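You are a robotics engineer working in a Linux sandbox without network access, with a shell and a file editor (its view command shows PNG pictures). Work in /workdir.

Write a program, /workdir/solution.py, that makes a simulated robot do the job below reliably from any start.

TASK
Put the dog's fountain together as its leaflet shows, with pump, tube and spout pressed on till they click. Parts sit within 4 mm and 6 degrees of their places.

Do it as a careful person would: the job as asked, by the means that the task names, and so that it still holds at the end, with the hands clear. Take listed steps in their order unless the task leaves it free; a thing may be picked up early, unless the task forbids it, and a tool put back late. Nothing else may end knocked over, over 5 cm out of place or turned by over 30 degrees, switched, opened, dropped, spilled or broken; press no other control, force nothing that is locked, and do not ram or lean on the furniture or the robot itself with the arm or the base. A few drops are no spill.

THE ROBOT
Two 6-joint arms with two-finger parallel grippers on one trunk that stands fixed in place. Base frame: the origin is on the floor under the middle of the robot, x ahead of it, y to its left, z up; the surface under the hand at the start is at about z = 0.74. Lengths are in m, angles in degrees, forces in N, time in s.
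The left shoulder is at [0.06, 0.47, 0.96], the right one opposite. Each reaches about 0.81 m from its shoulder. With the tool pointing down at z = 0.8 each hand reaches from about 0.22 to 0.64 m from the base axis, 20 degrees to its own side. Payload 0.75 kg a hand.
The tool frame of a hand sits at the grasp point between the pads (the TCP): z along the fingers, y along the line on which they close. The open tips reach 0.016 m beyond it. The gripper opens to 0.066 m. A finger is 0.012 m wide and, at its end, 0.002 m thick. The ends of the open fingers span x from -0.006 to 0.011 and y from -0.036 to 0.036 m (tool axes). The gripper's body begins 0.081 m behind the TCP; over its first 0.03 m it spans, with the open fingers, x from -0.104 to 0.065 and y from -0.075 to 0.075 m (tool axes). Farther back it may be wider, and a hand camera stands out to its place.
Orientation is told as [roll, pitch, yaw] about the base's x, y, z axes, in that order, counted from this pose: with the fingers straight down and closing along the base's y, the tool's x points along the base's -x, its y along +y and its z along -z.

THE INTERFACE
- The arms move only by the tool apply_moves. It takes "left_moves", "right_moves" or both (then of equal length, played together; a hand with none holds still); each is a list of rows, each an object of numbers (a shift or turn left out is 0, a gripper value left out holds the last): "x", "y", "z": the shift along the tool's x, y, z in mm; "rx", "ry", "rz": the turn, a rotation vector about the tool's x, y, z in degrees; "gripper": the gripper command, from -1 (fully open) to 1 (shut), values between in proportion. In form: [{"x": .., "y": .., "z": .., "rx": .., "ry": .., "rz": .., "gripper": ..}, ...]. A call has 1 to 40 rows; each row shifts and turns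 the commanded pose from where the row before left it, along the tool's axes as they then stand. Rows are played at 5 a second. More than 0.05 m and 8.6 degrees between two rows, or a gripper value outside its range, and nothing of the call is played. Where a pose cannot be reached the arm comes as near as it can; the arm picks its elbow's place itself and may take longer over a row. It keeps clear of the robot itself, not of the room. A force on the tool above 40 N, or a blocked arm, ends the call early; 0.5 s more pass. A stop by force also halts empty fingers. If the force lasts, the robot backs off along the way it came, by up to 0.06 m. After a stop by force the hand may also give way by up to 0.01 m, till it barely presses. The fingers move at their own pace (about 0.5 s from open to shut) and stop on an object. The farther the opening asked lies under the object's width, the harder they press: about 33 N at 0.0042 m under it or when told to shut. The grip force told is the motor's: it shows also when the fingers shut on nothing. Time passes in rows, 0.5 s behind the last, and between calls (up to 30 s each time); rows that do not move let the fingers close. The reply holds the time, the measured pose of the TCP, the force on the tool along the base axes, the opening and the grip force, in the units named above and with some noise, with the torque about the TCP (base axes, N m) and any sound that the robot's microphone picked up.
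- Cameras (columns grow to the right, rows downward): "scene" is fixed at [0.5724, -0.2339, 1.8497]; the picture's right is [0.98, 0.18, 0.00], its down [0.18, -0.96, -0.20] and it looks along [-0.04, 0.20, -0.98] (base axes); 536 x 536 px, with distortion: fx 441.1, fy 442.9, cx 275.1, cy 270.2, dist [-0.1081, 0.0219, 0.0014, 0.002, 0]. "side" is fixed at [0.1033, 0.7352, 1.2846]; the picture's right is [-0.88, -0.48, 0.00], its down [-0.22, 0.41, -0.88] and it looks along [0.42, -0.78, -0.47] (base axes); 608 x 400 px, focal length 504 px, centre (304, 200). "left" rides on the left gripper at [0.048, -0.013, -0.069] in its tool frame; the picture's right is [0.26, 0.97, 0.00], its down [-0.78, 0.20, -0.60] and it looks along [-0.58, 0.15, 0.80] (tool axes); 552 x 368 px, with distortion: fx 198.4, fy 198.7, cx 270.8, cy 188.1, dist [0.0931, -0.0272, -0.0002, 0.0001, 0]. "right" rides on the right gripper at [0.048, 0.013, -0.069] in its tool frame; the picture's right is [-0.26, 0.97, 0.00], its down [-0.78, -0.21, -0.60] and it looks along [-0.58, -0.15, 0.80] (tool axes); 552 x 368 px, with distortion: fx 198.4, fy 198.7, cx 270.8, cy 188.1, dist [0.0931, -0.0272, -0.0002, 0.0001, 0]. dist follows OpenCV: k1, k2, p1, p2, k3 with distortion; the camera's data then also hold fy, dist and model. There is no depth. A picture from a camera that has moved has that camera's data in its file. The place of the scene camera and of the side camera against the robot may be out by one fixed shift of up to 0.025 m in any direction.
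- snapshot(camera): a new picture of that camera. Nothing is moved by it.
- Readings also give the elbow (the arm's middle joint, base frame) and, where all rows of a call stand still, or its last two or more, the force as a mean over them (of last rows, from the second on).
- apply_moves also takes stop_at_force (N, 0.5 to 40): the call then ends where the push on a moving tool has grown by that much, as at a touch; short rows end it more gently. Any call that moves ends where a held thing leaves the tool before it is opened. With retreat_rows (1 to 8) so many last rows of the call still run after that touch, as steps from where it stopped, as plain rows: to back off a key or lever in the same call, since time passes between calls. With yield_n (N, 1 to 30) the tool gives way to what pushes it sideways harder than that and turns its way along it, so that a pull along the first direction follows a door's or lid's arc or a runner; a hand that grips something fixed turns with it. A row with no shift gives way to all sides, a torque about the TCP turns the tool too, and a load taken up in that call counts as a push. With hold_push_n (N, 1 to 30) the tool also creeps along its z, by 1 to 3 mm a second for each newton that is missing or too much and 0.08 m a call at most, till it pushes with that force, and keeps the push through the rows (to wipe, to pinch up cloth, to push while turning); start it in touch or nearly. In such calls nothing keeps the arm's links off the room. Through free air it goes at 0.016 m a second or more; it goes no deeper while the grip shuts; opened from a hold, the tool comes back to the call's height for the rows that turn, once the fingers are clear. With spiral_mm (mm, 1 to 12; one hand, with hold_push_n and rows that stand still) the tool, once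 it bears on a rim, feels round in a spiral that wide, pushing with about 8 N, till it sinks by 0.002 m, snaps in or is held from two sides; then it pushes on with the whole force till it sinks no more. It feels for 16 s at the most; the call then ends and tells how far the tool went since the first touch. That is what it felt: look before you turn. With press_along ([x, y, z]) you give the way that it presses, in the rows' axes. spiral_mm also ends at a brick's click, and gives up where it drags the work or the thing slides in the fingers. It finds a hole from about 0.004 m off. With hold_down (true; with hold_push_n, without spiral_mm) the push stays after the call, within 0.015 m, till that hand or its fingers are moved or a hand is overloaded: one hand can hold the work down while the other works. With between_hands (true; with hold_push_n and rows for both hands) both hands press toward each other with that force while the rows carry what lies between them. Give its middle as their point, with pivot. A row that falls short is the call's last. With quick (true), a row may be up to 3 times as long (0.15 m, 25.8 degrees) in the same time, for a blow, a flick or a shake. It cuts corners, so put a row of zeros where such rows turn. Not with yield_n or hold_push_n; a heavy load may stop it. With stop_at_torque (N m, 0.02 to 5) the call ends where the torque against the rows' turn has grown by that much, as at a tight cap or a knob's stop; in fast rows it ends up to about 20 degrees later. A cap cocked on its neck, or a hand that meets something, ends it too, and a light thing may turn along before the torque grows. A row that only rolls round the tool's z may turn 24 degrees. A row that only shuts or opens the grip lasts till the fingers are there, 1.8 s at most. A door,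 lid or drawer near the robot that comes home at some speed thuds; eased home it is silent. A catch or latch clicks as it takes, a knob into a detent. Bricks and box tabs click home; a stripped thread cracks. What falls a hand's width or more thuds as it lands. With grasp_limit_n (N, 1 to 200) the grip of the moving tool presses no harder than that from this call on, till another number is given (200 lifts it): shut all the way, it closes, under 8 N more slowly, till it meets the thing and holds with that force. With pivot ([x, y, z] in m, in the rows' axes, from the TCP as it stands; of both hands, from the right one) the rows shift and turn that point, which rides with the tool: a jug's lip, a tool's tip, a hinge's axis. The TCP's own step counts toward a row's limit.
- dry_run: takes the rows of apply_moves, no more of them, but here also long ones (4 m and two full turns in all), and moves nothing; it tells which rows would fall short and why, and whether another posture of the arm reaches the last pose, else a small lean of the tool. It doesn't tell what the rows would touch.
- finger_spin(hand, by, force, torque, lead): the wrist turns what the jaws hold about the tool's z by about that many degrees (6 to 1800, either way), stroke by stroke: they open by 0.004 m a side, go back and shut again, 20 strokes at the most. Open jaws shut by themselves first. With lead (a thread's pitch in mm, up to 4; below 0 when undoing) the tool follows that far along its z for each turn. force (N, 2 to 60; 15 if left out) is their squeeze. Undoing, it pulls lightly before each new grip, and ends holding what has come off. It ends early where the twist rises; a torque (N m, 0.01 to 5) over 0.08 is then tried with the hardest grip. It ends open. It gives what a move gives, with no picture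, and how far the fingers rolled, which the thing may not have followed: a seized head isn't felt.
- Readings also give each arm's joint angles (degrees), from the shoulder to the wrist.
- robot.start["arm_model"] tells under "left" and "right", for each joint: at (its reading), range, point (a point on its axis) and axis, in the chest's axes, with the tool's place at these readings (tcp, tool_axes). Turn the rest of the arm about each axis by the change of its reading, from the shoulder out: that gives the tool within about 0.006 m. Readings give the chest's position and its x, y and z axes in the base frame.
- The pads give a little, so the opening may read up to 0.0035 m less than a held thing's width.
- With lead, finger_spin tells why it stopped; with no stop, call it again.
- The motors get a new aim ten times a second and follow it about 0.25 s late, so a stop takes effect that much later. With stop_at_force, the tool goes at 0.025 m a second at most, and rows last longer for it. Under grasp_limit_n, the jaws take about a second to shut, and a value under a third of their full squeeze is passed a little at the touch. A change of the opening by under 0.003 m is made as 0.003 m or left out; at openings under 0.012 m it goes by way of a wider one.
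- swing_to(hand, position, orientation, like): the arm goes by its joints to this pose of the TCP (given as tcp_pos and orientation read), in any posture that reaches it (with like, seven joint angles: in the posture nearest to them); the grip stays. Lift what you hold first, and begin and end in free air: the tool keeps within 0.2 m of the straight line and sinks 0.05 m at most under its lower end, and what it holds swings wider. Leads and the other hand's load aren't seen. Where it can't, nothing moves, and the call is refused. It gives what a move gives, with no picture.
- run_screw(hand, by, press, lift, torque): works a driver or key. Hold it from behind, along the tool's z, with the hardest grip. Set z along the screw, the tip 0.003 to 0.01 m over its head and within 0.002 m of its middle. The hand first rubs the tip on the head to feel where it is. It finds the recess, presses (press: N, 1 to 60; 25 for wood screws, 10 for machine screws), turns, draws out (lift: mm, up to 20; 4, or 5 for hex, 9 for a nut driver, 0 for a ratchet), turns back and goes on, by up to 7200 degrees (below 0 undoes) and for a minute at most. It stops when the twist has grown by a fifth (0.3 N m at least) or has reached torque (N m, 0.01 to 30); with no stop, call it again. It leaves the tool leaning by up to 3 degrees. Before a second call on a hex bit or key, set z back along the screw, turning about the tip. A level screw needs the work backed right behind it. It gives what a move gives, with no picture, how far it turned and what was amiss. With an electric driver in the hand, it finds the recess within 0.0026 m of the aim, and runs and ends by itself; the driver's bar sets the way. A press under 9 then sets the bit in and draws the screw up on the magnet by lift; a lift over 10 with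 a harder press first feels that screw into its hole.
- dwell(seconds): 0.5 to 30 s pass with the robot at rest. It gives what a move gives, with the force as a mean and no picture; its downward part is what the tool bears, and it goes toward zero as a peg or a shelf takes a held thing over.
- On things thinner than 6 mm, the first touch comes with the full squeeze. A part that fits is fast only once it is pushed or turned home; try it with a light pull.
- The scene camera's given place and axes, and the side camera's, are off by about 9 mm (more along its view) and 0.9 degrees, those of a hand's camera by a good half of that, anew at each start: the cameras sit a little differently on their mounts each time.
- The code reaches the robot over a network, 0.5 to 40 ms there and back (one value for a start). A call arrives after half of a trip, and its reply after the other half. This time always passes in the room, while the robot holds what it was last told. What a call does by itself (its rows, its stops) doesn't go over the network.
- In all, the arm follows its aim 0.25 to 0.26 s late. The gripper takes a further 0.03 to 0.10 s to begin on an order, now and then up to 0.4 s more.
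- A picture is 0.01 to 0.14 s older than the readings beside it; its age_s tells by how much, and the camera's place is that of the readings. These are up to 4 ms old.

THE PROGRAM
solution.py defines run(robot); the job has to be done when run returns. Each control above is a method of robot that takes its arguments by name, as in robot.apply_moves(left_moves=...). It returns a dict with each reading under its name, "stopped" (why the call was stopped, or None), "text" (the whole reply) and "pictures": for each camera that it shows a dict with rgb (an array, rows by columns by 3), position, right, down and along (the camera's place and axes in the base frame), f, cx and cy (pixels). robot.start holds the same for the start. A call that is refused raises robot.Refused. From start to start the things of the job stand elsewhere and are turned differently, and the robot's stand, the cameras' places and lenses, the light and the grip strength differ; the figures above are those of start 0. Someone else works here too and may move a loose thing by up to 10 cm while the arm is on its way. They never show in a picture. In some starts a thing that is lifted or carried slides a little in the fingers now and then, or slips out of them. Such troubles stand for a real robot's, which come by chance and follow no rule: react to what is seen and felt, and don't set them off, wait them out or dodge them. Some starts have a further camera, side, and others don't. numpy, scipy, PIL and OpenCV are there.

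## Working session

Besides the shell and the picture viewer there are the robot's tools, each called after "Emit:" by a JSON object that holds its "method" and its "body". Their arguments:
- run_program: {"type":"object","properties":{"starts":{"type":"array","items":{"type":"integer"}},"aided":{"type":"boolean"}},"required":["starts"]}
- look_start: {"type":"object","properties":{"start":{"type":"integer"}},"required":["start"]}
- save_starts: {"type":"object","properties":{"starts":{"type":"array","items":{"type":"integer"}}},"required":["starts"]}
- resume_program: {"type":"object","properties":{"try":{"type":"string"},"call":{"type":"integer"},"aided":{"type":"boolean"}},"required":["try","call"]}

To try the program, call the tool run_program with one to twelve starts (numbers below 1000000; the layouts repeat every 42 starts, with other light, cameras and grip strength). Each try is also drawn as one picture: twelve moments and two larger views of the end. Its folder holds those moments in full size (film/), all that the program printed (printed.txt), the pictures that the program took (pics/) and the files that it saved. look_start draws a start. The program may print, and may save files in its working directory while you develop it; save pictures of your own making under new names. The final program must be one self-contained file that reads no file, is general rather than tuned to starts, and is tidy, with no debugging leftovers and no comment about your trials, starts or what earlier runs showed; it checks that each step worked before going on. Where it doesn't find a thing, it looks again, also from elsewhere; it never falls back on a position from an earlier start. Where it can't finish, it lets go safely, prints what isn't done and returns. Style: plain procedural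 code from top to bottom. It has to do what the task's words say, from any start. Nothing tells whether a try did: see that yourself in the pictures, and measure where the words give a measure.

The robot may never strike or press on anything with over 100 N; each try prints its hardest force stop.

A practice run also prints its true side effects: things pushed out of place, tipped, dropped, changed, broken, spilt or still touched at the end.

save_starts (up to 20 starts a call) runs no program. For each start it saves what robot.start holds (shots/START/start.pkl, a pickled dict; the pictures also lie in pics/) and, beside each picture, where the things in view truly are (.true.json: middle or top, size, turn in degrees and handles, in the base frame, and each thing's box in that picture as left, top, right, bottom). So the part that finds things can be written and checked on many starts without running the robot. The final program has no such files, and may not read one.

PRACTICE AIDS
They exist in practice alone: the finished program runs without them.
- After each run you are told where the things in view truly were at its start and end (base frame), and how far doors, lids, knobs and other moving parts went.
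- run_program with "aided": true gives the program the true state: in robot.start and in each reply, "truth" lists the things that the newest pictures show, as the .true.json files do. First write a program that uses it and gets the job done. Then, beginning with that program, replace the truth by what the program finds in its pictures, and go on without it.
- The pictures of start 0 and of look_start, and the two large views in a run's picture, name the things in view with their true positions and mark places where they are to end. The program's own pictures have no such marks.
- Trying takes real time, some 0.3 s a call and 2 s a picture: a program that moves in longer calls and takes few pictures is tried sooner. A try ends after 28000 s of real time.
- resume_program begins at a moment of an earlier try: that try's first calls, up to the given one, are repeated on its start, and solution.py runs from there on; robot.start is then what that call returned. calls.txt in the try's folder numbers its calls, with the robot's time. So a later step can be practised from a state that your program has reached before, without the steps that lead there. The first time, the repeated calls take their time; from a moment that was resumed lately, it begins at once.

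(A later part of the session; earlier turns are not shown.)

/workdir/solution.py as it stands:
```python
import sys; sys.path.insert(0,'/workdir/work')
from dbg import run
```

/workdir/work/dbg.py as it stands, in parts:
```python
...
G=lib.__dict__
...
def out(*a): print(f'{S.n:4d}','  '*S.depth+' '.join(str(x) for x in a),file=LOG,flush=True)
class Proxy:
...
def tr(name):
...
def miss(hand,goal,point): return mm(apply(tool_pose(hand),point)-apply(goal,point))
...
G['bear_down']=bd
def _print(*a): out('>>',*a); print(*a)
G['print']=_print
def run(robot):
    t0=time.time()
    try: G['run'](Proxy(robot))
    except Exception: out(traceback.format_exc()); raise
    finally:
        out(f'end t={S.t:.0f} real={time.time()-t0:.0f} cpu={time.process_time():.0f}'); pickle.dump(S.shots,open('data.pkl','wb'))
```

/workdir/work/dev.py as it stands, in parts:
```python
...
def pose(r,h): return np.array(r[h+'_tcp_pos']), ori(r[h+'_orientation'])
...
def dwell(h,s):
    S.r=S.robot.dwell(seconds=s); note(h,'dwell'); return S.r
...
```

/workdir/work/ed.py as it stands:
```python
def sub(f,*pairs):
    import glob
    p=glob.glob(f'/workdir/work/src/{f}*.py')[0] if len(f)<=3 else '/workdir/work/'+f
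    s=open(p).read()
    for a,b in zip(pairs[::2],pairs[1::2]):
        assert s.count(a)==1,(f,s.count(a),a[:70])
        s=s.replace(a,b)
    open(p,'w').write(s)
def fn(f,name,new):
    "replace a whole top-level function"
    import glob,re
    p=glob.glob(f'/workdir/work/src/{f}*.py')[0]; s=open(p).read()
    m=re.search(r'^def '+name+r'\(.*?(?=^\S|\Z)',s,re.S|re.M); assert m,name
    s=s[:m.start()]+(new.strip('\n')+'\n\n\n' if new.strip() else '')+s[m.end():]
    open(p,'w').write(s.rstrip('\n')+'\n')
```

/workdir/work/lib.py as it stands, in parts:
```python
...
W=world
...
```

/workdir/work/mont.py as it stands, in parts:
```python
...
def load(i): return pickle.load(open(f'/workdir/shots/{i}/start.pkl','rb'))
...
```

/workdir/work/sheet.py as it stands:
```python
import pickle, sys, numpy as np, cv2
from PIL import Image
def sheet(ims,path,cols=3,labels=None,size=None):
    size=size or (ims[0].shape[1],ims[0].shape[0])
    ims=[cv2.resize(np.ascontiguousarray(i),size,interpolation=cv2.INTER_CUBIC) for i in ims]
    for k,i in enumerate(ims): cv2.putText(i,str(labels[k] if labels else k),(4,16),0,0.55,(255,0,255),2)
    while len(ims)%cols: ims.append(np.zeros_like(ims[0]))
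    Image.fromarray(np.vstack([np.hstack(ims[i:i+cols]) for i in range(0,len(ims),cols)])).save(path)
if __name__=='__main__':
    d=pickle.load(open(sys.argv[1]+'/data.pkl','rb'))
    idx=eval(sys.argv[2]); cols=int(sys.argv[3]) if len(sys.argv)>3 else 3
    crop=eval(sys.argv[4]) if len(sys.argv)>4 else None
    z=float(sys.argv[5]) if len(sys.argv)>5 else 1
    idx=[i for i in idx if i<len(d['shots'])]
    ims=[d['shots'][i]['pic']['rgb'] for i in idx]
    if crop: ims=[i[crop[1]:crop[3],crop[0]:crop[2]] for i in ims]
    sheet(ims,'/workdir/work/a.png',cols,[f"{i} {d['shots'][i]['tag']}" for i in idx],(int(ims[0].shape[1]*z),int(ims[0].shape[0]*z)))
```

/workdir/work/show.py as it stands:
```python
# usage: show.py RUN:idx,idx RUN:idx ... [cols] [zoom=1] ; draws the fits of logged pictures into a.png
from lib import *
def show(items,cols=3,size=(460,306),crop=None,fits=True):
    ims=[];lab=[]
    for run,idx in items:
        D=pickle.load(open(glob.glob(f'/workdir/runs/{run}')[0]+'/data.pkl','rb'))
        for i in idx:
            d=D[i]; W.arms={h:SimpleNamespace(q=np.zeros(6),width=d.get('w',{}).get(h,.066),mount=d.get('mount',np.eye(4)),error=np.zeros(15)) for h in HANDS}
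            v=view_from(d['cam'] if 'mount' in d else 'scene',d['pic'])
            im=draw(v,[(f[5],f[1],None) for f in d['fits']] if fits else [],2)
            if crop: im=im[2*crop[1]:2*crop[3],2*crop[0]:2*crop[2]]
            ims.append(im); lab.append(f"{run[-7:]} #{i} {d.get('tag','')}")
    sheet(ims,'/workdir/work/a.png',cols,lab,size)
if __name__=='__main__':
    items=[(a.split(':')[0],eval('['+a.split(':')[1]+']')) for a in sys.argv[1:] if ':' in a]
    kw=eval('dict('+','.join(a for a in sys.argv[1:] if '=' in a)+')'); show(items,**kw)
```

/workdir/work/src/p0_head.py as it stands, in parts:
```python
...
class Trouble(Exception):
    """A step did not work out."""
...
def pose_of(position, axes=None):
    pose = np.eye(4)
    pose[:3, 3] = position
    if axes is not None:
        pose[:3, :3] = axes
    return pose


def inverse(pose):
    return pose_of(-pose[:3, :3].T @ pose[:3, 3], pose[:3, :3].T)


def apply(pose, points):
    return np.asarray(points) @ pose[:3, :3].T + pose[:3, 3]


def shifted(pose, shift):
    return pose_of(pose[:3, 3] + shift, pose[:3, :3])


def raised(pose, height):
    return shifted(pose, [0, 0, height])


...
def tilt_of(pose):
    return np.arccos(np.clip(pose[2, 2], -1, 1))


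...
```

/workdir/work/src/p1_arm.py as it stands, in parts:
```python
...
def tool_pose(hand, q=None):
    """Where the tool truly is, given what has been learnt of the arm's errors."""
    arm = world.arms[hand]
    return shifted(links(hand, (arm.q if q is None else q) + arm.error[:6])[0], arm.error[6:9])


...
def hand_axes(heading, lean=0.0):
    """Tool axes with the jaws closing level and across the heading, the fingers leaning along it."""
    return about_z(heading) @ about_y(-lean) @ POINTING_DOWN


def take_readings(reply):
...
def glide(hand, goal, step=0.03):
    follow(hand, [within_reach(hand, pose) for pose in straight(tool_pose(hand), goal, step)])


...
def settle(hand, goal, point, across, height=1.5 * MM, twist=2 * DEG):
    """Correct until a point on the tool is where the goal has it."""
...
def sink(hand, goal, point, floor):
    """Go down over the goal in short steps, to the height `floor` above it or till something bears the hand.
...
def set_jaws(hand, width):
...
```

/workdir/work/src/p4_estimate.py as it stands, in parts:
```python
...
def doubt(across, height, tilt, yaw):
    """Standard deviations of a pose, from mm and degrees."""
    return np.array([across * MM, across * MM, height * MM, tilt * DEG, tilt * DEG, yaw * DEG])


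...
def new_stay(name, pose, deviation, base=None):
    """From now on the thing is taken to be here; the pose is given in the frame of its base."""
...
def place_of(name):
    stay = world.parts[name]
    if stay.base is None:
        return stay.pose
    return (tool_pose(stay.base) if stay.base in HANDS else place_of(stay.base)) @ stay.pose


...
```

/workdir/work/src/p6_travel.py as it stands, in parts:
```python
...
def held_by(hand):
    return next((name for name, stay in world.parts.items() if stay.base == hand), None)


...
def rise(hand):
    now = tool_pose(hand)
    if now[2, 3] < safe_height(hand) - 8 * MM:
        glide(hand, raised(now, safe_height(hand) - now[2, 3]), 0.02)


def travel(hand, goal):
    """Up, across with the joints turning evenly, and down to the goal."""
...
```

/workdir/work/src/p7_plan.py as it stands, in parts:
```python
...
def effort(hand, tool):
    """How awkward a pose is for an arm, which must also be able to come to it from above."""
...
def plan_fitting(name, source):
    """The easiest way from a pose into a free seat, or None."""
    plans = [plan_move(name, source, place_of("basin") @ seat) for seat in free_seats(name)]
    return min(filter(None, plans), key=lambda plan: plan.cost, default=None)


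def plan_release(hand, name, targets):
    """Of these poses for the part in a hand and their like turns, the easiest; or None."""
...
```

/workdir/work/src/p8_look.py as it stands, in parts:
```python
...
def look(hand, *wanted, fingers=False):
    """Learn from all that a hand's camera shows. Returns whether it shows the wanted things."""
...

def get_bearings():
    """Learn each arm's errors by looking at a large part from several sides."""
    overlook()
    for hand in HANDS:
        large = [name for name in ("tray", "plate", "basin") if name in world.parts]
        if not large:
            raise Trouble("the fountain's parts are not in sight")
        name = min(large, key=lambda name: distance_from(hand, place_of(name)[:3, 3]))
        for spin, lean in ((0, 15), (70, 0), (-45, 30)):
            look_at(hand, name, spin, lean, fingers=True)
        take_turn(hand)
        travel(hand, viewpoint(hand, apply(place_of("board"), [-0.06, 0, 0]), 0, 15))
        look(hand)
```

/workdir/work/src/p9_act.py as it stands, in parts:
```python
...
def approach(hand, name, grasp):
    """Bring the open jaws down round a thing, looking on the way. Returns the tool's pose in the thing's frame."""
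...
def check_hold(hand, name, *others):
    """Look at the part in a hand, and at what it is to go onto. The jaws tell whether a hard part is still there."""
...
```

```bash
cd /workdir/runs; grep -l -i "wall" 01*/solution.py 02*/solution.py; for r in 026_start10 026_start5 027_start5; do echo == $r; grep -v "look\|advance\|find" $r/log.txt | tail -32 | cut -c1-150; done | head -90; python3 - <<'E'
import json,glob
for t in json.load(open(glob.glob('/workdir/shots/0/pics/*scene.true.json')[0])):
    if 'ring' in t['name'] or 'pump' in t['name']: print(t)
E
```

```text
== 026_start10
== 026_start5
  26 ===== 0.0505 200 15 0
  27 !! stopped in row 1 (right hand): the held thing left the tool; the commanded pose is now the measured one
  27 jaws 0.0505 200 0.0511 1.0 44.0
  28 ([0.75, 0.772], 0, [0.058, 0.055, 0.022])
  30 ([0.764, 0.787], 1, [0.058, 0.055, 0.022]) 15.5 0.0507
  32 ([0.766, 0.789], 1, [0.058, 0.055, 0.022]) 0.0506 0.8
  50 ===== 0.0505 200 15 2
  51 !! stopped in row 1 (right hand): the held thing left the tool; the commanded pose is now the measured one
  51 jaws 0.0505 200 0.0519 0.8 74.7
  52 0.0506 0.2
  53 ([0.75, 0.772], 0, [0.058, 0.055, 0.022])
  55 ([0.766, 0.788], 0, [0.058, 0.055, 0.022]) 15.7 0.0506
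  57 ([0.768, 0.79], 0, [0.058, 0.055, 0.022]) 0.0506 0.4
  83 ===== 0.047 200 15 0
  84 jaws 0.047 200 0.0464 6.5 114.1
  85 ([0.75, 0.773], 1, [0.058, 0.055, 0.022])
  86 !! stopped in row 1 (right hand): the held thing left the tool; the commanded pose is now the measured one
  88 ([0.75, 0.772], 0, [0.058, 0.055, 0.022]) 34.9 0.048
  90 ([0.75, 0.772], 0, [0.058, 0.055, 0.022]) 0.048 0.0
 117 ===== 0 1 15 0
 118 jaws 0 1 0.0544 0.9 155.5
 119 ([0.75, 0.772], 0, [0.058, 0.055, 0.022])
 120 !! stopped in row 4 (right hand): the held thing left the tool; the commanded pose is now the measured one
 122 ([0.75, 0.772], 0, [0.058, 0.055, 0.022]) 36.8 0.0141
 124 ([0.75, 0.772], 0, [0.058, 0.055, 0.022]) 0.0 2.7
== 027_start5
  24 ===== 0.0505 0 15
  25 !! stopped in row 1 (right hand): the held thing left the tool; the commanded pose is now the measured one
  25 jaws 0.0505 0 0.0513 1.5 43.6
  28 0/t0  11:1/t1:47.2  14:0/t0:50.4
  51 ===== 0.0505 0 12
  52 !! stopped in row 1 (right hand): the held thing left the tool; the commanded pose is now the measured one
  52 jaws 0.0505 0 0.0478 3.1 69.2
  61 0/t0  8:7/t1:50.4  11:11/t0:50.3  23:23/t1:50.2  41:41/t0:50.3  83:82/t1:50.2  81:81/t0:50.3  21:21/t0:50.3  4:4/t0:50.3
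  77 ===== 0.047 0 15
  78 !! stopped in row 1 (right hand): the held thing left the tool; the commanded pose is now the measured one
  78 jaws 0.047 0 0.0482 2.0 94.7
  87 0/t0  6:6/t0:46.2  12:11/t0:46.1  24:23/t1:46.1  44:43/t1:46.1  84:83/t1:46.1  81:81/t0:46.1  21:21/t0:46.1  5:5/t0:46.1
 104 ===== 0.047 0 12
 105 jaws 0.047 0 0.0467 7.7 120.3
 106 !! stopped in row 1 (right hand): the held thing left the tool; the commanded pose is now the measured one
 114 0/t0  7:7/t0:46.4  12:11/t1:46.0  25:24/t1:46.0  44:44/t1:46.1  84:83/t1:46.0  83:82/t1:46.1  22:22/t0:46.1  5:5/t0:46.0
 128 ===== 0.044 0 15
 129 !! stopped in row 1 (right hand): the held thing left the tool; the commanded pose is now the measured one
 129 jaws 0.044 0 0.0447 2.8 143.5
 138 0/t0  8:8/t0:44.3  12:11/t0:44.3  25:24/t1:44.3  43:42/t1:44.3  83:82/t1:44.3  81:80/t0:44.3  21:21/t0:44.3  5:5/t0:44.3
 156 ===== 0.0505 0 19
 157 !! stopped in row 1 (right hand): the held thing left the tool; the commanded pose is now the measured one
 157 jaws 0.0505 0 0.0511 0.5 169.8
 159 !! stopped in row 1 (right hand): the held thing left the tool; the commanded pose is now the measured one
 167 0/t0  5:0/t0:50.6  11:5/t0:50.3  18:13/t0:50.4  40:35/t1:50.3  81:75/t1:50.3  78:72/t0:50.3  17:12/t0:50.4  4:0/t0:50.8
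 179 ===== 0 3 15
 180 jaws 0 3 0.0527 1.5 194.1
 188 0/t0  3:2/t0:46.0  13:11/t1:42.9  19:17/t0:42.6  42:40/t1:42.6  81:78/t1:42.6  79:77/t0:42.6  19:17/t0:42.6  2:0/t0:42.6
 201 ===== 0 1 15
 202 jaws 0 1 0.0493 7.4 217.9
 210 0/t0  4:3/t0:48.1  11:11/t1:48.1  18:17/t0:48.1  41:40/t1:48.1  80:79/t1:48.1  79:79/t0:48.1  19:18/t0:48.1  1:0/t0:48.1Traceback (most recent call last):
  File "<stdin>", line 3, in <module>
TypeError: string indices must be integers, not 'str'
```

```bash
cd /workdir/work; python3 - <<'E'
from ed import *
sub('p9','''    get_bearings()
    for name in ORDER:
        for _ in range(7):''','''    get_bearings()
    build()


def build():
    for name in ORDER[len(world.done):]:
        for _ in range(7):''')
sub('dbg.py','''def _print(*a)''','''S.plays=[]; S.wanted=None
_play=G['play']
def play_(h,commands,rest=0):
    a=W.arms[h]; f=sys._getframe(1); rec=dict(n=S.n,h=h,q0=a.q.copy(),c0=a.command.copy(),cs=np.array(commands),by=f.f_code.co_name,up=f.f_back.f_code.co_name,load=held_by(h),t0=S.t,trim=a.trim.copy(),fw=a.forward.copy())
    if rec['by']=='nudge': rec.update(wanted=f.f_locals['wanted'].copy(),lift=f.f_locals['lift'],free=f.f_locals['free'],miss=f.f_locals['miss'].copy())
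    try: return _play(h,commands,rest)
    finally: rec.update(q1=a.q.copy(),F=a.force.copy(),t1=S.t); S.plays.append(rec)
G['play']=play_
def checkpoint():
    pickle.dump({k:v for k,v in vars(W).items() if k not in('robot','view')},open(f'ck_{S.n}.pkl','wb'))
_adv=G['advance']
def adv(n): checkpoint(); return _adv(n)
G['advance']=adv
def _print(*a)''','''    try: G['run'](Proxy(robot))
''','''    try:
        if os.path.exists('/workdir/work/hook.py'): exec(open('/workdir/work/hook.py').read(),globals())
        if robot.start.get('time_s',1)>0:
            f=open('/workdir/work/resume.txt').read().strip(); vars(W).update(pickle.load(open('/workdir/runs/'+f,'rb'))); S.n=int(f.split('_')[-1][:-4]); W.robot=Proxy(robot); G['build']()
        else: G['run'](Proxy(robot))
''',"pickle.dump(S.shots,open('data.pkl','wb'))","pickle.dump(S.shots,open('data.pkl','wb')); pickle.dump(S.plays,open('plays.pkl','wb'))")
E
cat > hook.py <<'E'
# ring experiments
class Done(BaseException): pass
def state(tag):
    take_readings(W.robot.dwell(seconds=0.5))
    h=S.hand; out(tag,tr('ring'),f'w={W.arms[h].width*1000:.1f}')
def ring_trials(name):
    plan=plan_fitting('ring',place_of('ring'))
    hand=S.hand=plan.hand; grasp=plan.grasp; seat=FITTINGS['ring'].seats[0]
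    for trial,(nip,depth) in enumerate([(52.6,'top'),(52.6,'full'),(50,'top'),(52.6,'half'),(52.6,'top'),(52.6,'full')]):
        out('=======',nip,depth)
        approach(hand,'ring',grasp)
        for w in np.arange(nip+6.4,nip-.1,-3.2): set_jaws(hand,w*MM)
        take_readings(W.robot.dwell(seconds=2))
        held=inverse(tool_pose(hand))@place_of(name); held=shifted(held,[0,-apply(held,[0,0,.015])[1],0])
        new_stay(name,held,doubt(1,.8,3,2),hand)
        glide(hand,raised(tool_pose(hand),0.03),0.005); rise(hand); check_hold(hand,name)
        target=plan_release(hand,name,[place_of('basin')@seat]); s=inverse(place_of('basin'))@target
        travel(hand,raised(aim(name,s),0.06)); check_hold(hand,name,'basin')
        glide(hand,raised(aim(name,s),.034),.01); check_hold(hand,name)
        goal,foot=aim(name,s),W.parts[name].pose[:3,3]
        settle(hand,raised(goal,.029),foot,.6*MM,2*MM,3*DEG); state('above')
        sink(hand,goal,foot,{'top':.024,'half':.014,'full':.001}[depth]); state('down'); out(miss(hand,goal,foot))
        for w in np.arange(nip+3.2,60,3.2): set_jaws(hand,w*MM)
        state('open'); set_jaws(hand,OPEN); state('wide')
        grasp=inverse(place_of('basin')@seat)@goal
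        glide(hand,raised(tool_pose(hand),.05),.01)
        new_stay(name,place_of('basin')@seat,doubt(2,5,10,2)); look(hand,name)
        T=[t for t in S.truth if 'ring' in t['name']][0]
        for k in range(3):
            if T['tilt']<4 and T['foot_top_z'][0]<.7625: break
            up=place_of(name)[:3,2]; out('tamp',up*100,tilt_of(place_of(name))/DEG)
            heading=np.arctan2(up[1],up[0])+np.pi/2
            tools=[pose_of(place_of('basin')[:3,3]+[0,0,.033],hand_axes(heading+f,l*DEG))@pose_of([-.002,0,-TIP]) for f in (0,np.pi) for l in (-10,0,10,20)]
            tool=min(tools,key=lambda t:effort(hand,t)); out('effort',effort(hand,tool))
            tip=np.array([.002,0,TIP]); set_jaws(hand,.047)
            travel(hand,raised(tool,.03)); settle(hand,raised(tool,.025),tip,1*MM,3*MM); sink(hand,tool,tip,0); state('tamped')
            glide(hand,raised(tool_pose(hand),.05),.01); set_jaws(hand,OPEN)
            new_stay(name,place_of('basin')@seat,doubt(2,5,10,2)); look(hand,name)
            T=[t for t in S.truth if 'ring' in t['name']][0]
        else: break
        new_stay(name,place_of('basin')@seat,doubt(1,1,1,1))
    raise Trouble('end')
_a=G['advance']
def a2(n):
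    if n!='ring': return _a(n)
    checkpoint()
    try: ring_trials(n)
    except Trouble as t: out('>>',t)
    W.done+=list(ORDER[1:]); G['ORDER']=(); raise Done()
G['advance']=a2
_b=G['build']
def b2():
    try: _b()
    except Done: pass
G['build']=b2
E
cat ../solution.py
```

```text
import sys; sys.path.insert(0,'/workdir/work')
from dbg import run
```

Emit:
{"method": "run_program", "body": {"starts": [5,11,1], "aided": true}}

```text
start 5: the program ran to its end; ended at 273 s after 222 calls; force stops 0; side effects: none; picture: runs/029_start5/film.png
truly, at the start (base frame, m): fountain basin middle [0.533, 0.062, 0.787], turned 10.0 degrees; foam ring middle [0.365, -0.211, 0.761], turned 69.0 degrees; filter tray middle [0.549, 0.272, 0.762], turned -155.0 degrees; carbon filter middle [0.348, 0.305, 0.757], turned -112.0 degrees; carbon filter middle [0.34, 0.163, 0.757], turned -122.0 degrees; drinking plate middle [0.547, -0.248, 0.762], turned 177.0 degrees; water pump middle [0.329, 0.401, 0.77], turned -76.0 degrees; riser tube middle [0.331, -0.092, 0.788], turned -89.0 degrees; spout cap middle [0.521, -0.105, 0.763], turned 155.0 degrees; beige work board middle [0.43, -0.005, 0.749], turned -89.0 degrees
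truly, at the end (base frame, m): fountain basin middle [0.35, 0.023, 0.787], turned 14.0 degrees; foam ring middle [0.358, 0.041, 0.785], turned 91.0 degrees; filter tray middle [0.549, 0.272, 0.762], turned -155.0 degrees; carbon filter middle [0.347, 0.305, 0.757], turned -112.0 degrees; carbon filter middle [0.339, 0.163, 0.757], turned -122.0 degrees; drinking plate middle [0.547, -0.248, 0.762], turned 177.0 degrees; water pump middle [0.35, 0.023, 0.776], turned -110.0 degrees; riser tube middle [0.331, -0.093, 0.788], turned -89.0 degrees; spout cap middle [0.52, -0.105, 0.763], turned 155.0 degrees; beige work board middle [0.429, -0.005, 0.749], turned -89.0 degrees; folded blue shorts middle [0.412, 0.745, 0.764], turned -89.0 degrees; folded grey shorts middle [0.404, 0.742, 0.748], turned -91.0 degrees; dog fountain leaflet middle [0.798, -0.003, 0.873], turned -89.0 degrees

start 11: the program ran to its end; ended at 335 s after 289 calls; force stops 0; side effects: fountain pump is still touched; picture: runs/029_start11/film.png
truly, at the start (base frame, m): fountain basin middle [0.501, 0.025, 0.787], turned -14.0 degrees; foam ring middle [0.295, 0.035, 0.761], turned -114.0 degrees; filter tray middle [0.499, 0.282, 0.762], turned -173.0 degrees; carbon filter middle [0.34, 0.408, 0.757], turned -171.0 degrees; carbon filter middle [0.298, 0.286, 0.757], turned 13.0 degrees; drinking plate middle [0.518, -0.243, 0.762], turned -15.0 degrees; water pump middle [0.342, 0.143, 0.77], turned 150.0 degrees; riser tube middle [0.322, -0.048, 0.788], turned -91.0 degrees; spout cap middle [0.327, -0.211, 0.763], turned 20.0 degrees; beige work board middle [0.423, 0.036, 0.749], turned -91.0 degrees
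truly, at the end (base frame, m): fountain basin middle [0.488, 0.076, 0.787], turned -16.0 degrees; foam ring middle [0.295, 0.035, 0.761], turned -114.0 degrees; filter tray middle [0.499, 0.282, 0.762], turned -173.0 degrees; carbon filter middle [0.34, 0.408, 0.757], turned -171.0 degrees; carbon filter middle [0.298, 0.286, 0.757], turned 13.0 degrees; drinking plate middle [0.518, -0.243, 0.762], turned -15.0 degrees; water pump middle [0.285, 0.576, 0.959], turned 172.0 degrees; riser tube middle [0.322, -0.048, 0.788], turned -91.0 degrees; spout cap middle [0.327, -0.211, 0.763], turned 20.0 degrees; folded blue shorts middle [0.412, 0.745, 0.764], turned -89.0 degrees; folded grey shorts middle [0.404, 0.742, 0.748], turned -91.0 degrees
While fitting the pump: the left arm stopped in row 5 (left hand): the held thing left the tool; the commanded pose is now the measured one.
While fitting the pump: the left arm stopped in row 3 (left hand): the held thing left the tool; the commanded pose is now the measured one.
While fitting the pump: the pump has slipped out of the fingers.
While fitting the pump: the pump is not where it was.
While fitting the pump: the pump does not go in.
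While fitting the pump: the pump does not go in.
Not fitted: pump, ring, tube, tray, first filter, second filter, plate, cap.

start 1: the program ran to its end; ended at 339 s after 285 calls; force stops 0; side effects: none; picture: runs/029_start1/film.png
truly, at the start (base frame, m): fountain basin middle [0.551, 0.023, 0.787], turned -94.0 degrees; foam ring middle [0.535, -0.191, 0.761], turned 159.0 degrees; filter tray middle [0.555, 0.233, 0.762], turned -13.0 degrees; carbon filter middle [0.394, 0.32, 0.757], turned -143.0 degrees; carbon filter middle [0.393, 0.208, 0.757], turned 16.0 degrees; drinking plate middle [0.579, -0.374, 0.762], turned -62.0 degrees; water pump middle [0.376, 0.106, 0.77], turned -132.0 degrees; riser tube middle [0.38, -0.108, 0.788], turned -91.0 degrees; spout cap middle [0.357, -0.296, 0.763], turned 141.0 degrees; beige work board middle [0.481, -0.024, 0.749], turned -91.0 degrees
truly, at the end (base frame, m): fountain basin middle [0.496, -0.04, 0.787], turned -84.0 degrees; foam ring middle [0.505, -0.037, 0.786], turned 127.0 degrees; filter tray middle [0.555, 0.233, 0.762], turned -13.0 degrees; carbon filter middle [0.394, 0.32, 0.757], turned -143.0 degrees; carbon filter middle [0.393, 0.208, 0.757], turned 16.0 degrees; drinking plate middle [0.578, -0.374, 0.762], turned -62.0 degrees; water pump middle [0.496, -0.04, 0.776], turned -91.0 degrees; riser tube middle [0.378, -0.108, 0.788], turned -88.0 degrees; spout cap middle [0.357, -0.296, 0.763], turned 141.0 degrees; beige work board middle [0.481, -0.024, 0.749], turned -91.0 degrees; folded blue shorts middle [0.462, 0.745, 0.764], turned -89.0 degrees; dog fountain leaflet middle [0.842, -0.023, 0.873], turned -88.0 degrees; folded grey shorts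 middle [0.454, 0.742, 0.748], turned -91.0 degrees
```

```bash
cd /workdir/runs; for s in 5 1; do echo "=== $s"; awk '/=======/{f=1} f{print}' 029_start$s/log.txt | grep -v "look #.* ok .* T\[...\. .*\] t0$" | head -60 | cut -c1-170; done; echo; sed -n '/advance pump/,$p' 029_start11/log.txt | cut -c1-170 | head -60
```

```text
=== 5
  90 ======= 52.6 top
  94 look #22 r ok  pl ring:0.86/88/1[ 0.1 -0.2 -0.3] ba tr ca T[ 365. -211.  761.] t0
  96 look #23 r ok  ring:0.87/88/0[ 0.1 -0.1 -0.2] pl ba ca T[ 365. -211.  761.] t0
 102 !! stopped in row 1 (right hand): the held thing left the tool; the commanded pose is now the measured one
 104 !! stopped in row 1 (right hand): the held thing left the tool; the commanded pose is now the measured one
 109 look #24 r ok  ring:0.77/72/8[ 1.1  0.7 -1.6] pl ca tu | in[-0.4 -0.4 15.5] t3.5 T[ 374. -202.  875.] t3
 114 look #26 r ok  ba ring:0.66/60/2[ 0.4  0.6 -1.1] pu tr | in[-0.7 -0.6 15.9] t1.1 T[3.4 1.3] z56 t1
 121 above  T[0. 0.] z40 t1 w=52.3
 123 down  T[ 1.  -0.2] z35 t1 w=52.3
 123 [ 0.9  0.4 24.9]
 126 open  T[0. 0.] z11 t0 w=59.3
 128 wide  T[0. 0.] z11 t0 w=66.0
 130 ======= 52.6 full
 134 look #28 r ok  ba ring:0.66/44/3[ 0.2  0.3 -0.6] pu tr fi T[0. 0.] z11 t0
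 140 look #29 r ok  ba ring:0.64/42/1[ 0.3  0.2 -0.4] pu tr fi T[0. 0.] z11 t0
 151 !! stopped in row 1 (right hand): the held thing left the tool; the commanded pose is now the measured one
 156 look #30 r MISSING  tr ca | in[-0.4 -0.5 18.2] t1.6 T[ 8.7 18.4] z-1 t54
 159 look #31 r MISSING  basi:0.52/55/39[ 3.5  3.  -1.7] basi:0.81/84/2[ 0.3  0.4 -0.6] pu tr | in[-0.4 -0.5 18.2] t0.4 T[ 8.5 17.5] z-1 t54 T[350.  23. 787.] t0
 162 look #33 r MISSING  ba tr | in[-0.4 -0.5 18.2] t0.3 T[ 8.5 17.5] z-1 t54
 168 above  T[ 8.5 17.5] z-1 t54 w=52.6
 173 down  T[11.1 15.8] z-1 t54 w=52.6
 173 [-0.2 -0.1  1.2]
 176 open  T[11.1 15.8] z-1 t54 w=58.6
 178 wide  T[11.1 15.8] z-1 t54 w=65.6
 180 tamp [ -0.2  -0.2 100. ] 0.17886623403695512
 180 effort 0.6973672588776908
 190 tamped  T[12.1 15.5] z-1 t54 w=46.6
 193 tamp [ -0.2  -0.2 100. ] 0.1600226131363891
 193 effort 0.7639123870249939
 204 tamped  T[12.1 15.5] z-1 t54 w=46.6
 207 tamp [ -0.2  -0.2 100. ] 0.1762039087872323
 207 effort 0.7105694875616425
 219 tamped  T[12.1 15.5] z-1 t54 w=46.6
 222 >> end
 222 end t=273 real=410 cpu=22
=== 1
 115 ======= 52.6 top
 119 look #26 r ok  pl ba ring:0.79/80/0[-0.   0.1 -0.1] tr T[ 535. -191.  761.] t0
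 121 look #27 r ok  pl ba ring:0.80/83/0[ 0.1  0.2 -0.1] T[ 535. -191.  761.] t0
 132 look #28 r ok  ring:0.75/61/11[ 1.3  1.3 -2.1] pl ba | in[-0.3 -0.4 15. ] t0.8 T[ 537. -190.  865.] t0
 137 look #30 r ok  ba ring:0.57/47/2[ 0.7  0.4 -1.1] pu | in[-0.6 -0.7 15.5] t0.3 T[ 1.  -0.1] z46 t1
 145 above  T[ 1.  -0.1] z38 t1 w=51.5
 147 down  T[0. 0.] z35 t1 w=51.5
 147 [ 0.4  0.7 24.3]
 150 open  T[ 1.  -0.1] z11 t0 w=58.9
 152 wide  T[ 1.  -0.1] z11 t0 w=65.7
 154 ======= 52.6 full
 159 look #32 r ok  ba ring:0.67/45/3[ 0.4  0.2 -0.6] pu tr T[ 1.  -0.1] z11 t0
 161 look #33 r ok  ba ring:0.69/45/1[ 0.2  0.1 -0.1] pu T[ 1.  -0.1] z11 t0
 173 !! stopped in row 3 (right hand): the held thing left the tool; the commanded pose is now the measured one
 175 look #34 r ok  ring:0.60/51/5[ 1.4  0.9 -1.8] ba tr pu se | in[-0.9  1.1 18.7] t3.0 T[-4.6  4.5] z124 t2
 180 look #36 r ok  ba ring:0.63/53/4[ 1.1  0.5 -1.5] | in[-1.3  1.6 19.3] t2.0 T[-5.5  4.6] z61 t2
 193 above  T[-2.8  2.3] z41 t1 w=51.5
 197 !! stopped in row 2 (right hand): the held thing left the tool; the commanded pose is now the measured one
 202 down  T[-2.6  4.3] z18 t21 w=51.2
 202 [ 3.8  2.4 15.6]
 205 open  T[-2.5  5.3] z11 t29 w=58.9
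 207 wide  T[-2.5  5.3] z11 t29 w=66.0
 209 tamp [36.3 23.2 90.2] 25.537200563920305
 209 effort inf
 228 tamped  T[-8.8 12. ] z2 t45 w=47.1
 231 tamp [ -0.3   0.1 100. ] 0.16607939269364244
 231 effort 0.708037105993628
 255 tamped  T[-3.9 10.5] z4 t39 w=47.1
 258 tamp [ -0.4   0.1 100. ] 0.21210346153956702
 258 effort 0.8090259069481806
 282 tamped  T[-2.   9.3] z5 t37 w=47.1
 285 >> end
 285 end t=339 real=540 cpu=26

  26 advance pump t=62 cpu=14
  26   shift_basin left [499.3  19.6] -> [489.3  69.6] r0
  29     look #11 l ok  basi:0.79/92/2[0.  0.4 0.9] tr T[501.  25. 787.] t0
  34     look #12 l ok  basi:0.70/74/2[-0.3  0.5  0.5] tr T[501.  25. 787.] t0
  48     look #13 l ok  basi:0.77/85/0[-0.1  0.3  0.6] tr T[488.  76. 787.] t0
  48   shift_basin missed by [3.9 1.9]
  50 advance pump t=90 cpu=16
  50   pick_up left pump lean 5 at [340.7 140.4 750. ]
  54     look #15 l ok  ba tr pump:0.79/64/1[ 0.2  0.2 -0. ] ri pl T[342. 143. 770.] t0
  57     look #16 l ok  ba tr pump:0.67/55/0[0.2 0.1 0. ] ri pl T[342. 143. 770.] t0
  64     !! stopped in row 5 (left hand): the held thing left the tool; the commanded pose is now the measured one
  64 >> While fitting the pump: the left arm stopped in row 5 (left hand): the held thing left the tool; the commanded pose is now the measured one.
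  66 !! stopped in row 3 (left hand): the held thing left the tool; the commanded pose is now the measured one
  66 ** heard: thud
  66 >> While fitting the pump: the left arm stopped in row 3 (left hand): the held thing left the tool; the commanded pose is now the measured one.
  68 advance pump t=112 cpu=17
  68   insert left pump d=0.583
  71     look #18 l MISSING  basi:0.73/74/3[-0.5 -0.1 -0.3] tr pl | in[ 1.5 -1.2 19.1] t0.9 T[488.  76. 787.] t0
  71 >> While fitting the pump: the pump has slipped out of the fingers.
  75 find pump scene 0.73 [370.2 170.2 750. ] t0 T[371. 173. 770.] t0
  77 look #20 l ok  tr ba pump:0.68/56/0[-0.1 -0.   0.3] ri ca tu T[371. 173. 770.] t0
  77 advance pump t=127 cpu=18
  77   pick_up left pump lean 5 at [369.4 169.3 750. ]
  81     look #21 l ok  tr ba pump:0.64/51/2[0.2 0.6 0.6] ri pl T[370. 173. 770.] t0
  94     settle False [ 2.1 -1.7  2.1] yaw 0.0 ang 4.1
  95     look #22 l MISSING  tr ba ri
  95 >> While fitting the pump: the pump is not where it was.
  98 find pump scene 0.81 [333.4  75.9 750. ] t0 T[335.  79. 770.] t0
 100 look #24 l ok  ba tr ri pl pump:0.69/55/1[ 0.1 -0.3 -0.7] T[335.  79. 770.] t0
 100 advance pump t=152 cpu=21
 100   pick_up left pump lean 5 at [331.7  76.2 750. ]
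 104     look #25 l ok  ba ri tr pump:0.82/65/5[0.6 0.4 0.4] fi se T[335.  79. 770.] t0
 106     look #26 l ok  ba ri pump:0.77/63/1[ 0.4  0.1 -0.2] fi se T[335.  79. 770.] t0
 124     settle False [ 1.8 -2.5  1.3] yaw 0.1 ang 2.9
 128     look #27 l ok  pump:0.78/54/2[0.1 0.2 0.3] ba tr ri pl fi se | in[ 1.1 -0.1 20.3] t2.8 T[345.  62. 886.] t2
 128   pick_up w=38.4
 128   insert left pump d=0.583
 131     look #28 l ok  basi:0.73/86/2[-0.1  0.1 -1.3] pump:0.73/49/0[0.1 0.1 0.1] pl | in[ 1.  -0.1 20.3] t0.4 T[-1.  -0.3] z64 t1 T[488.  76. 787.] t0
 133     look #29 l ok  ba pump:0.60/41/0[0. 0. 0.] pl | in[ 1.  -0.  20.3] t0.3 T[-0.7 -1.2] z18 t1
 145     settle False [ 2.5 -2.8  5.1] yaw -0.0 ang 2.0
 152     sink [ 4.4 -3.9  7.2] F[ 9.6 -7.5  7.1]
 154     look #30 l ok  ba pump:0.58/40/0[ 0.2 -0.  -0. ] pl | in[ 1.  -0.  20.3] t0.5 T[1.9 0.6] z23 t0
 166     settle False [ 4.5 -3.8  6.5] yaw 0.0 ang 2.3
 169     sink [ 4.4 -4.5 19.9] F[-5.   3.9  0.9]
 171     look #31 l ok  ba pump:0.58/39/1[ 0.3 -0.  -0.1] pl | in[ 1.  -0.  20.3] t0.7 T[1.9 0.6] z21 t0
 183     settle False [ 4.  -4.3  7.5] yaw -0.1 ang 1.9
 190     sink [ 5.5 -4.7  7. ] F[ 2.1 -2.5  5.3]
 192     look #32 l ok  ba pump:0.62/42/0[ 0.1 -0.  -0. ] pl | in[ 1.  -0.  20.3] t0.6 T[ 2.2 -0.4] z21 t0
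 204     settle False [ 6.3 -6.9 10.2] yaw -0.0 ang 2.8
 207     sink [ 6.  -5.1 30.1] F[-7.1  7.2  0.1]
 208 >> While fitting the pump: the pump does not go in.
 210 advance pump t=258 cpu=24
 210   insert left pump d=0.583
 213     look #34 l ok  basi:0.67/81/3[-0.3  0.5 -1.5] tr pump:0.58/41/5[ 0.5 -0.3 -2.7] | in[ 1.  -0.  20.4] t1.7 T[ 4.7 -1.8] z71 t2 T[488.  76. 787.] t0
 215     look #35 l ok  ba pump:0.62/44/5[ 0.4 -0.4 -2.5] | in[ 1.1 -0.  20.5] t1.8 T[ 5.9 -2.5] z26 t2
 227     settle False [ 8.5 -7.3 13.7] yaw 0.0 ang 2.1
 230     sink [ 7.  -6.3 41.9] F[-7.3  6.2  1.5]
 232     look #36 l ok  ba pump:0.52/37/5[ 0.6 -0.4 -2.6] | in[ 1.1 -0.  20.6] t1.0 T[ 4.4 -0.8] z18 t1
 244     settle False [ 7.9 -7.7 13.3] yaw 0.1 ang 2.3
 253     sink [ 7.9 -6.3 22.4] F[ 3.4 -2.4  0.8]
```

```bash
cd /workdir/work; cat > t.py <<'E'
from lib import *
P=pickle.load(open(f'/workdir/runs/{sys.argv[1]}/plays.pkl','rb'))
np.set_printoptions(precision=2,suppress=True,linewidth=200,formatter={'float':lambda x:f'{x:5.2f}'})
a,b=int(sys.argv[2]),int(sys.argv[3])
for r in P:
    if a<=r['n']<b: print(r['n'],r['h'][0],r['by'][:3],r['up'][:3],'cmd-q',(r['cs'][-1]-r['q1'])/DEG, *(('want-q0',(r['wanted']-r['q0'])[[1,3,4]]/DEG,'dq',(r['q1']-r['q0'])[:5]/DEG) if 'wanted' in r else ()))
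E
python3 t.py 029_start11 56 146
```

```text
57 l nud sin cmd-q [ 0.03 -0.23 -0.75 -0.07  0.46 -0.28] want-q0 [ 0.96  0.05 -0.88] dq [-0.00  1.14 -0.04  0.15 -1.20]
58 l nud sin cmd-q [ 0.04 -0.12 -0.85 -0.05  0.39 -0.28] want-q0 [ 0.94 -0.08 -0.50] dq [-0.02  1.01  0.05 -0.00 -0.76]
59 l nud sin cmd-q [ 0.00 -0.44 -0.78  0.07  0.06 -0.30] want-q0 [ 0.95 -0.01 -0.69] dq [ 0.02  1.33 -0.02 -0.04 -0.61]
60 l nud sin cmd-q [-0.00 -0.37 -0.85  0.30  0.02 -0.37] want-q0 [ 0.78 -0.01 -1.06] dq [ 0.03  1.08  0.05 -0.28 -0.95]
61 l nud set cmd-q [ 0.06 -1.00 -0.72 -0.02  0.15 -0.07] want-q0 [ 0.00  0.19 -0.50] dq [-0.03  0.00 -0.07  0.24 -0.52]
63 l fol gli cmd-q [-0.09 -1.53 -1.18 -0.28  0.30  0.24]
64 l fol gli cmd-q [-0.09 -0.82 -1.02  0.04  0.36 -0.29]
65 l fol tra cmd-q [59.96 -30.25 20.27 -0.42 17.00  4.95]
66 l fol tra cmd-q [ 0.00 -0.61 -0.09  1.28  0.83 -0.42]
68 l fol tra cmd-q [ 0.12 -0.61  0.84  0.03 -0.49  0.26]
69 l fol gli cmd-q [ 0.02 -0.20  1.49 -0.11 -0.47 -0.06]
72 l fol gli cmd-q [ 0.21 -2.63  1.50 -0.11 -1.20  0.05]
73 l fol tra cmd-q [-0.27 -0.77  0.14  1.10  0.68 -1.17]
75 l fol tra cmd-q [-0.51  0.55 -1.15  0.27  0.38 -0.41]
78 l fol tra cmd-q [-0.38  0.43 -1.01 -0.20  0.52 -0.09]
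79 l fol gli cmd-q [-0.42  0.30  0.57 -0.26  0.11  0.38]
81 l fol gli cmd-q [-0.39  0.37  0.66 -0.12 -0.05  0.06]
82 l nud set cmd-q [ 0.02  0.37 -0.36 -0.11  0.11 -0.40] want-q0 [ 0.68 -0.76  0.72] dq [ 0.00  0.26 -0.44 -0.63  0.75]
83 l fol set cmd-q [-0.35  0.18  0.84 -0.13 -0.29 -0.26]
84 l nud set cmd-q [ 0.00  0.32 -0.31 -0.18  0.14 -0.09] want-q0 [ 0.42 -0.79  0.75] dq [-0.03  0.24 -0.31 -0.62  0.74]
85 l nud set cmd-q [-0.02 -0.89 -0.30 -0.35  0.09 -0.30] want-q0 [ 0.00 -0.09  0.73] dq [-0.01  0.06 -0.33  0.21  0.77]
86 l nud set cmd-q [-0.02  0.28 -0.25 -0.22 -0.15 -0.56] want-q0 [ 0.45 -0.28  0.21] dq [-0.00  0.38 -0.37 -0.17  0.48]
87 l nud set cmd-q [-0.07 -0.85 -0.08 -0.23  0.02 -0.58] want-q0 [ 0.00 -0.11  0.48] dq [ 0.04  0.02 -0.54 -0.00  0.53]
88 l nud set cmd-q [ 0.02  0.25 -0.20 -0.34  0.03 -0.41] want-q0 [ 0.54 -0.22  0.58] dq [-0.05  0.52 -0.42 -0.03  0.61]
89 l nud set cmd-q [-0.06 -0.83 -0.14 -0.24  0.15 -0.40] want-q0 [ 0.00 -0.06  0.78] dq [ 0.04 -0.00 -0.49 -0.01  0.69]
90 l nud set cmd-q [-0.03  0.30 -0.27 -0.17 -0.08 -0.34] want-q0 [ 0.51 -0.15  0.64] dq [ 0.01  0.45 -0.35 -0.18  0.80]
91 l nud set cmd-q [-0.05 -0.85 -0.12 -0.16 -0.20 -0.15] want-q0 [ 0.00  0.01  0.54] dq [ 0.02  0.02 -0.50 -0.02  0.78]
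92 l nud set cmd-q [-0.01  0.42 -0.19 -0.18 -0.37 -0.67] want-q0 [ 0.51 -0.03  0.32] dq [-0.02  0.35 -0.44 -0.04  0.68]
93 l nud set cmd-q [ 0.02  0.46 -0.38 -0.38  0.11 -0.29] want-q0 [ 0.40  0.05  0.27] dq [-0.05  0.27 -0.24  0.25  0.09]
95 l fol gli cmd-q [-0.06 -0.74 -0.76 -0.20  0.24  0.05]
96 l fol tra cmd-q [-0.26 -0.74  0.01  1.16  0.55 -0.74]
98 l fol tra cmd-q [-0.06  0.32 -0.71 -0.49 -0.15  0.34]
101 l fol tra cmd-q [-0.29 -0.02 -0.18 -0.31 -0.12 -0.39]
102 l fol gli cmd-q [-0.34  0.49  0.36 -0.58 -0.06 -0.32]
104 l fol gli cmd-q [-0.13  0.38  0.31 -0.47  0.13  0.22]
106 l nud sin cmd-q [-0.03  0.39 -0.53 -0.40 -0.04 -0.36] want-q0 [ 0.85  0.30 -0.60] dq [ 0.01  0.78 -0.10  0.48 -0.60]
107 l nud sin cmd-q [-0.02  0.50 -0.64 -0.46  0.41 -0.18] want-q0 [ 0.84 -0.17 -0.42] dq [-0.01  0.64  0.02  0.08 -0.87]
108 l nud sin cmd-q [-0.05  0.30 -0.38 -0.46 -0.08 -0.31] want-q0 [ 0.83 -0.18 -0.10] dq [ 0.03  0.84 -0.24  0.06 -0.06]
109 l nud sin cmd-q [ 0.00  0.16 -0.14 -0.52 -0.32 -0.00] want-q0 [ 0.83 -0.30 -0.30] dq [-0.03  0.97 -0.48  0.00 -0.02]
110 l nud sin cmd-q [-0.04  0.30 -0.27 -0.50 -0.33 -0.12] want-q0 [ 0.83 -0.23 -0.23] dq [ 0.02  0.83 -0.35  0.05  0.05]
111 l nud sin cmd-q [-0.01  0.40 -0.50 -0.31  0.13 -0.06] want-q0 [ 0.47 -0.34 -0.08] dq [-0.02  0.36 -0.12 -0.25 -0.25]
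112 l fol set cmd-q [ 0.11 -1.31  0.78 -0.57 -0.41  0.25]
113 l nud set cmd-q [-0.08  0.38 -0.50 -0.43 -0.04 -0.34] want-q0 [ 0.96 -0.58  0.15] dq [ 0.03  0.88 -0.05 -0.37  0.15]
114 l nud set cmd-q [-0.06  0.30 -0.32 -0.57 -0.10 -0.05] want-q0 [ 0.11 -0.31  0.04] dq [ 0.02  0.14 -0.23 -0.01  0.10]
115 l nud set cmd-q [-0.03 -0.75 -0.09 -0.44 -0.20 -0.18] want-q0 [ 0.00 -0.39  0.33] dq [-0.02  0.05 -0.46 -0.27  0.48]
116 l nud set cmd-q [-0.05  0.11  0.08 -0.44 -0.55 -0.48] want-q0 [ 0.27 -0.11  0.42] dq [ 0.00  0.47 -0.63 -0.02  0.89]
117 l nud set cmd-q [-0.05  0.33 -0.50 -0.53  0.18 -0.31] want-q0 [ 0.11 -0.16  0.40] dq [ 0.00  0.01 -0.05 -0.00  0.05]
118 l nud set cmd-q [-0.07  0.29 -0.27 -0.50  0.00 -0.18] want-q0 [ 0.13 -0.18  0.43] dq [ 0.02  0.10 -0.28 -0.08  0.32]
119 l nud set cmd-q [-0.06  0.22 -0.11 -0.45 -0.04 -0.47] want-q0 [ 0.16 -0.18  0.49] dq [ 0.01  0.22 -0.43 -0.14  0.45]
120 l nud set cmd-q [-0.02  0.16 -0.04 -0.58 -0.10 -0.29] want-q0 [ 0.16 -0.09  0.64] dq [-0.02  0.26 -0.51  0.06  0.66]
121 l nud set cmd-q [-0.04  0.05  0.02 -0.74 -0.26 -0.01] want-q0 [ 0.16 -0.13  0.67] dq [-0.01  0.32 -0.57  0.15  0.86]
122 l nud set cmd-q [-0.05  0.17 -0.27 -0.52  0.11 -0.07] want-q0 [ 0.13 -0.30  0.60] dq [-0.00  0.11 -0.28 -0.29  0.37]
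123 l nud set cmd-q [-0.06  0.07 -0.09 -0.56  0.01 -0.12] want-q0 [ 0.17 -0.03  0.60] dq [ 0.01  0.25 -0.46  0.02  0.51]
125 l fol gli cmd-q [ 0.12 -1.73  0.03 -0.46 -0.26  0.45]
126 l fol gli cmd-q [ 0.18 -1.37 -0.58 -0.45  0.13  0.53]
128 l fol tra cmd-q [ 0.19 -0.37  0.55 -0.34 -0.74  0.40]
129 l fol gli cmd-q [ 0.16  0.09  0.38 -0.19 -0.10  0.34]
131 l fol gli cmd-q [ 0.24 -0.40  1.57 -0.35 -0.85  0.35]
133 l fol set cmd-q [ 0.24 -2.22  1.57 -0.29 -0.75  0.33]
134 l fol set cmd-q [ 0.19 -2.18  1.70 -0.15 -0.60  0.25]
135 l nud set cmd-q [-0.06 -0.44  0.84 -0.08 -0.79 -0.42] want-q0 [ 0.29  0.27  0.09] dq [ 0.03  0.74 -1.01 -0.17  0.82]
136 l nud set cmd-q [ 0.01 -1.27  0.39 -0.22 -0.47 -0.25] want-q0 [ 0.00  0.36  0.19] dq [-0.04  0.09 -0.81  0.15  0.48]
137 l nud set cmd-q [-0.03 -0.18  0.30 -0.09 -0.30 -0.42] want-q0 [ 0.38  0.33  0.37] dq [ 0.00  0.38 -0.72  0.02  0.44]
138 l nud set cmd-q [-0.03 -0.31  0.36 -0.14 -0.37 -0.33] want-q0 [ 0.36  0.30  0.55] dq [-0.00  0.49 -0.78  0.11  0.68]
139 l nud set cmd-q [-0.03  0.03 -0.44 -0.10  0.27 -0.64] want-q0 [ 0.26  0.19  0.53] dq [ 0.00 -0.00  0.01 -0.00 -0.01]
140 l nud set cmd-q [-0.06 -0.57  1.04 -0.24 -0.65 -0.52] want-q0 [ 0.26  0.19  0.53] dq [ 0.03  0.71 -1.47  0.18  1.02]
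141 l nud set cmd-q [-0.02  0.01 -0.43 -0.21  0.10 -0.42] want-q0 [ 0.29 -0.07  0.74] dq [-0.00 -0.03  0.00 -0.12  0.37]
142 l nud set cmd-q [-0.03 -0.44  0.79 -0.04 -0.71 -0.47] want-q0 [ 0.32  0.06  0.36] dq [ 0.00  0.58 -1.22 -0.14  0.88]
143 l nud set cmd-q [-0.04 -0.47  0.77 -0.15 -0.23 -0.48] want-q0 [ 0.35  0.19  0.48] dq [ 0.01  0.54 -1.20  0.14  0.42]
144 l nud set cmd-q [-0.00 -0.39  0.62 -0.16 -0.57 -0.47] want-q0 [ 0.42  0.02  1.03] dq [-0.03  0.45 -1.04 -0.01  1.32]
145 l nud sin cmd-q [-0.04 -0.39  0.67 -0.11 -0.44 -0.43] want-q0 [ 0.68  0.10  0.38] dq [ 0.02  0.71 -1.10  0.02  0.49]
```

```bash
cd /workdir/work; python3 show.py 029_start5:24,26 029_start1:28,30 cols=2 "crop=(170,70,380,250)" "size=(630,540)"
```

```text
(no output)
```

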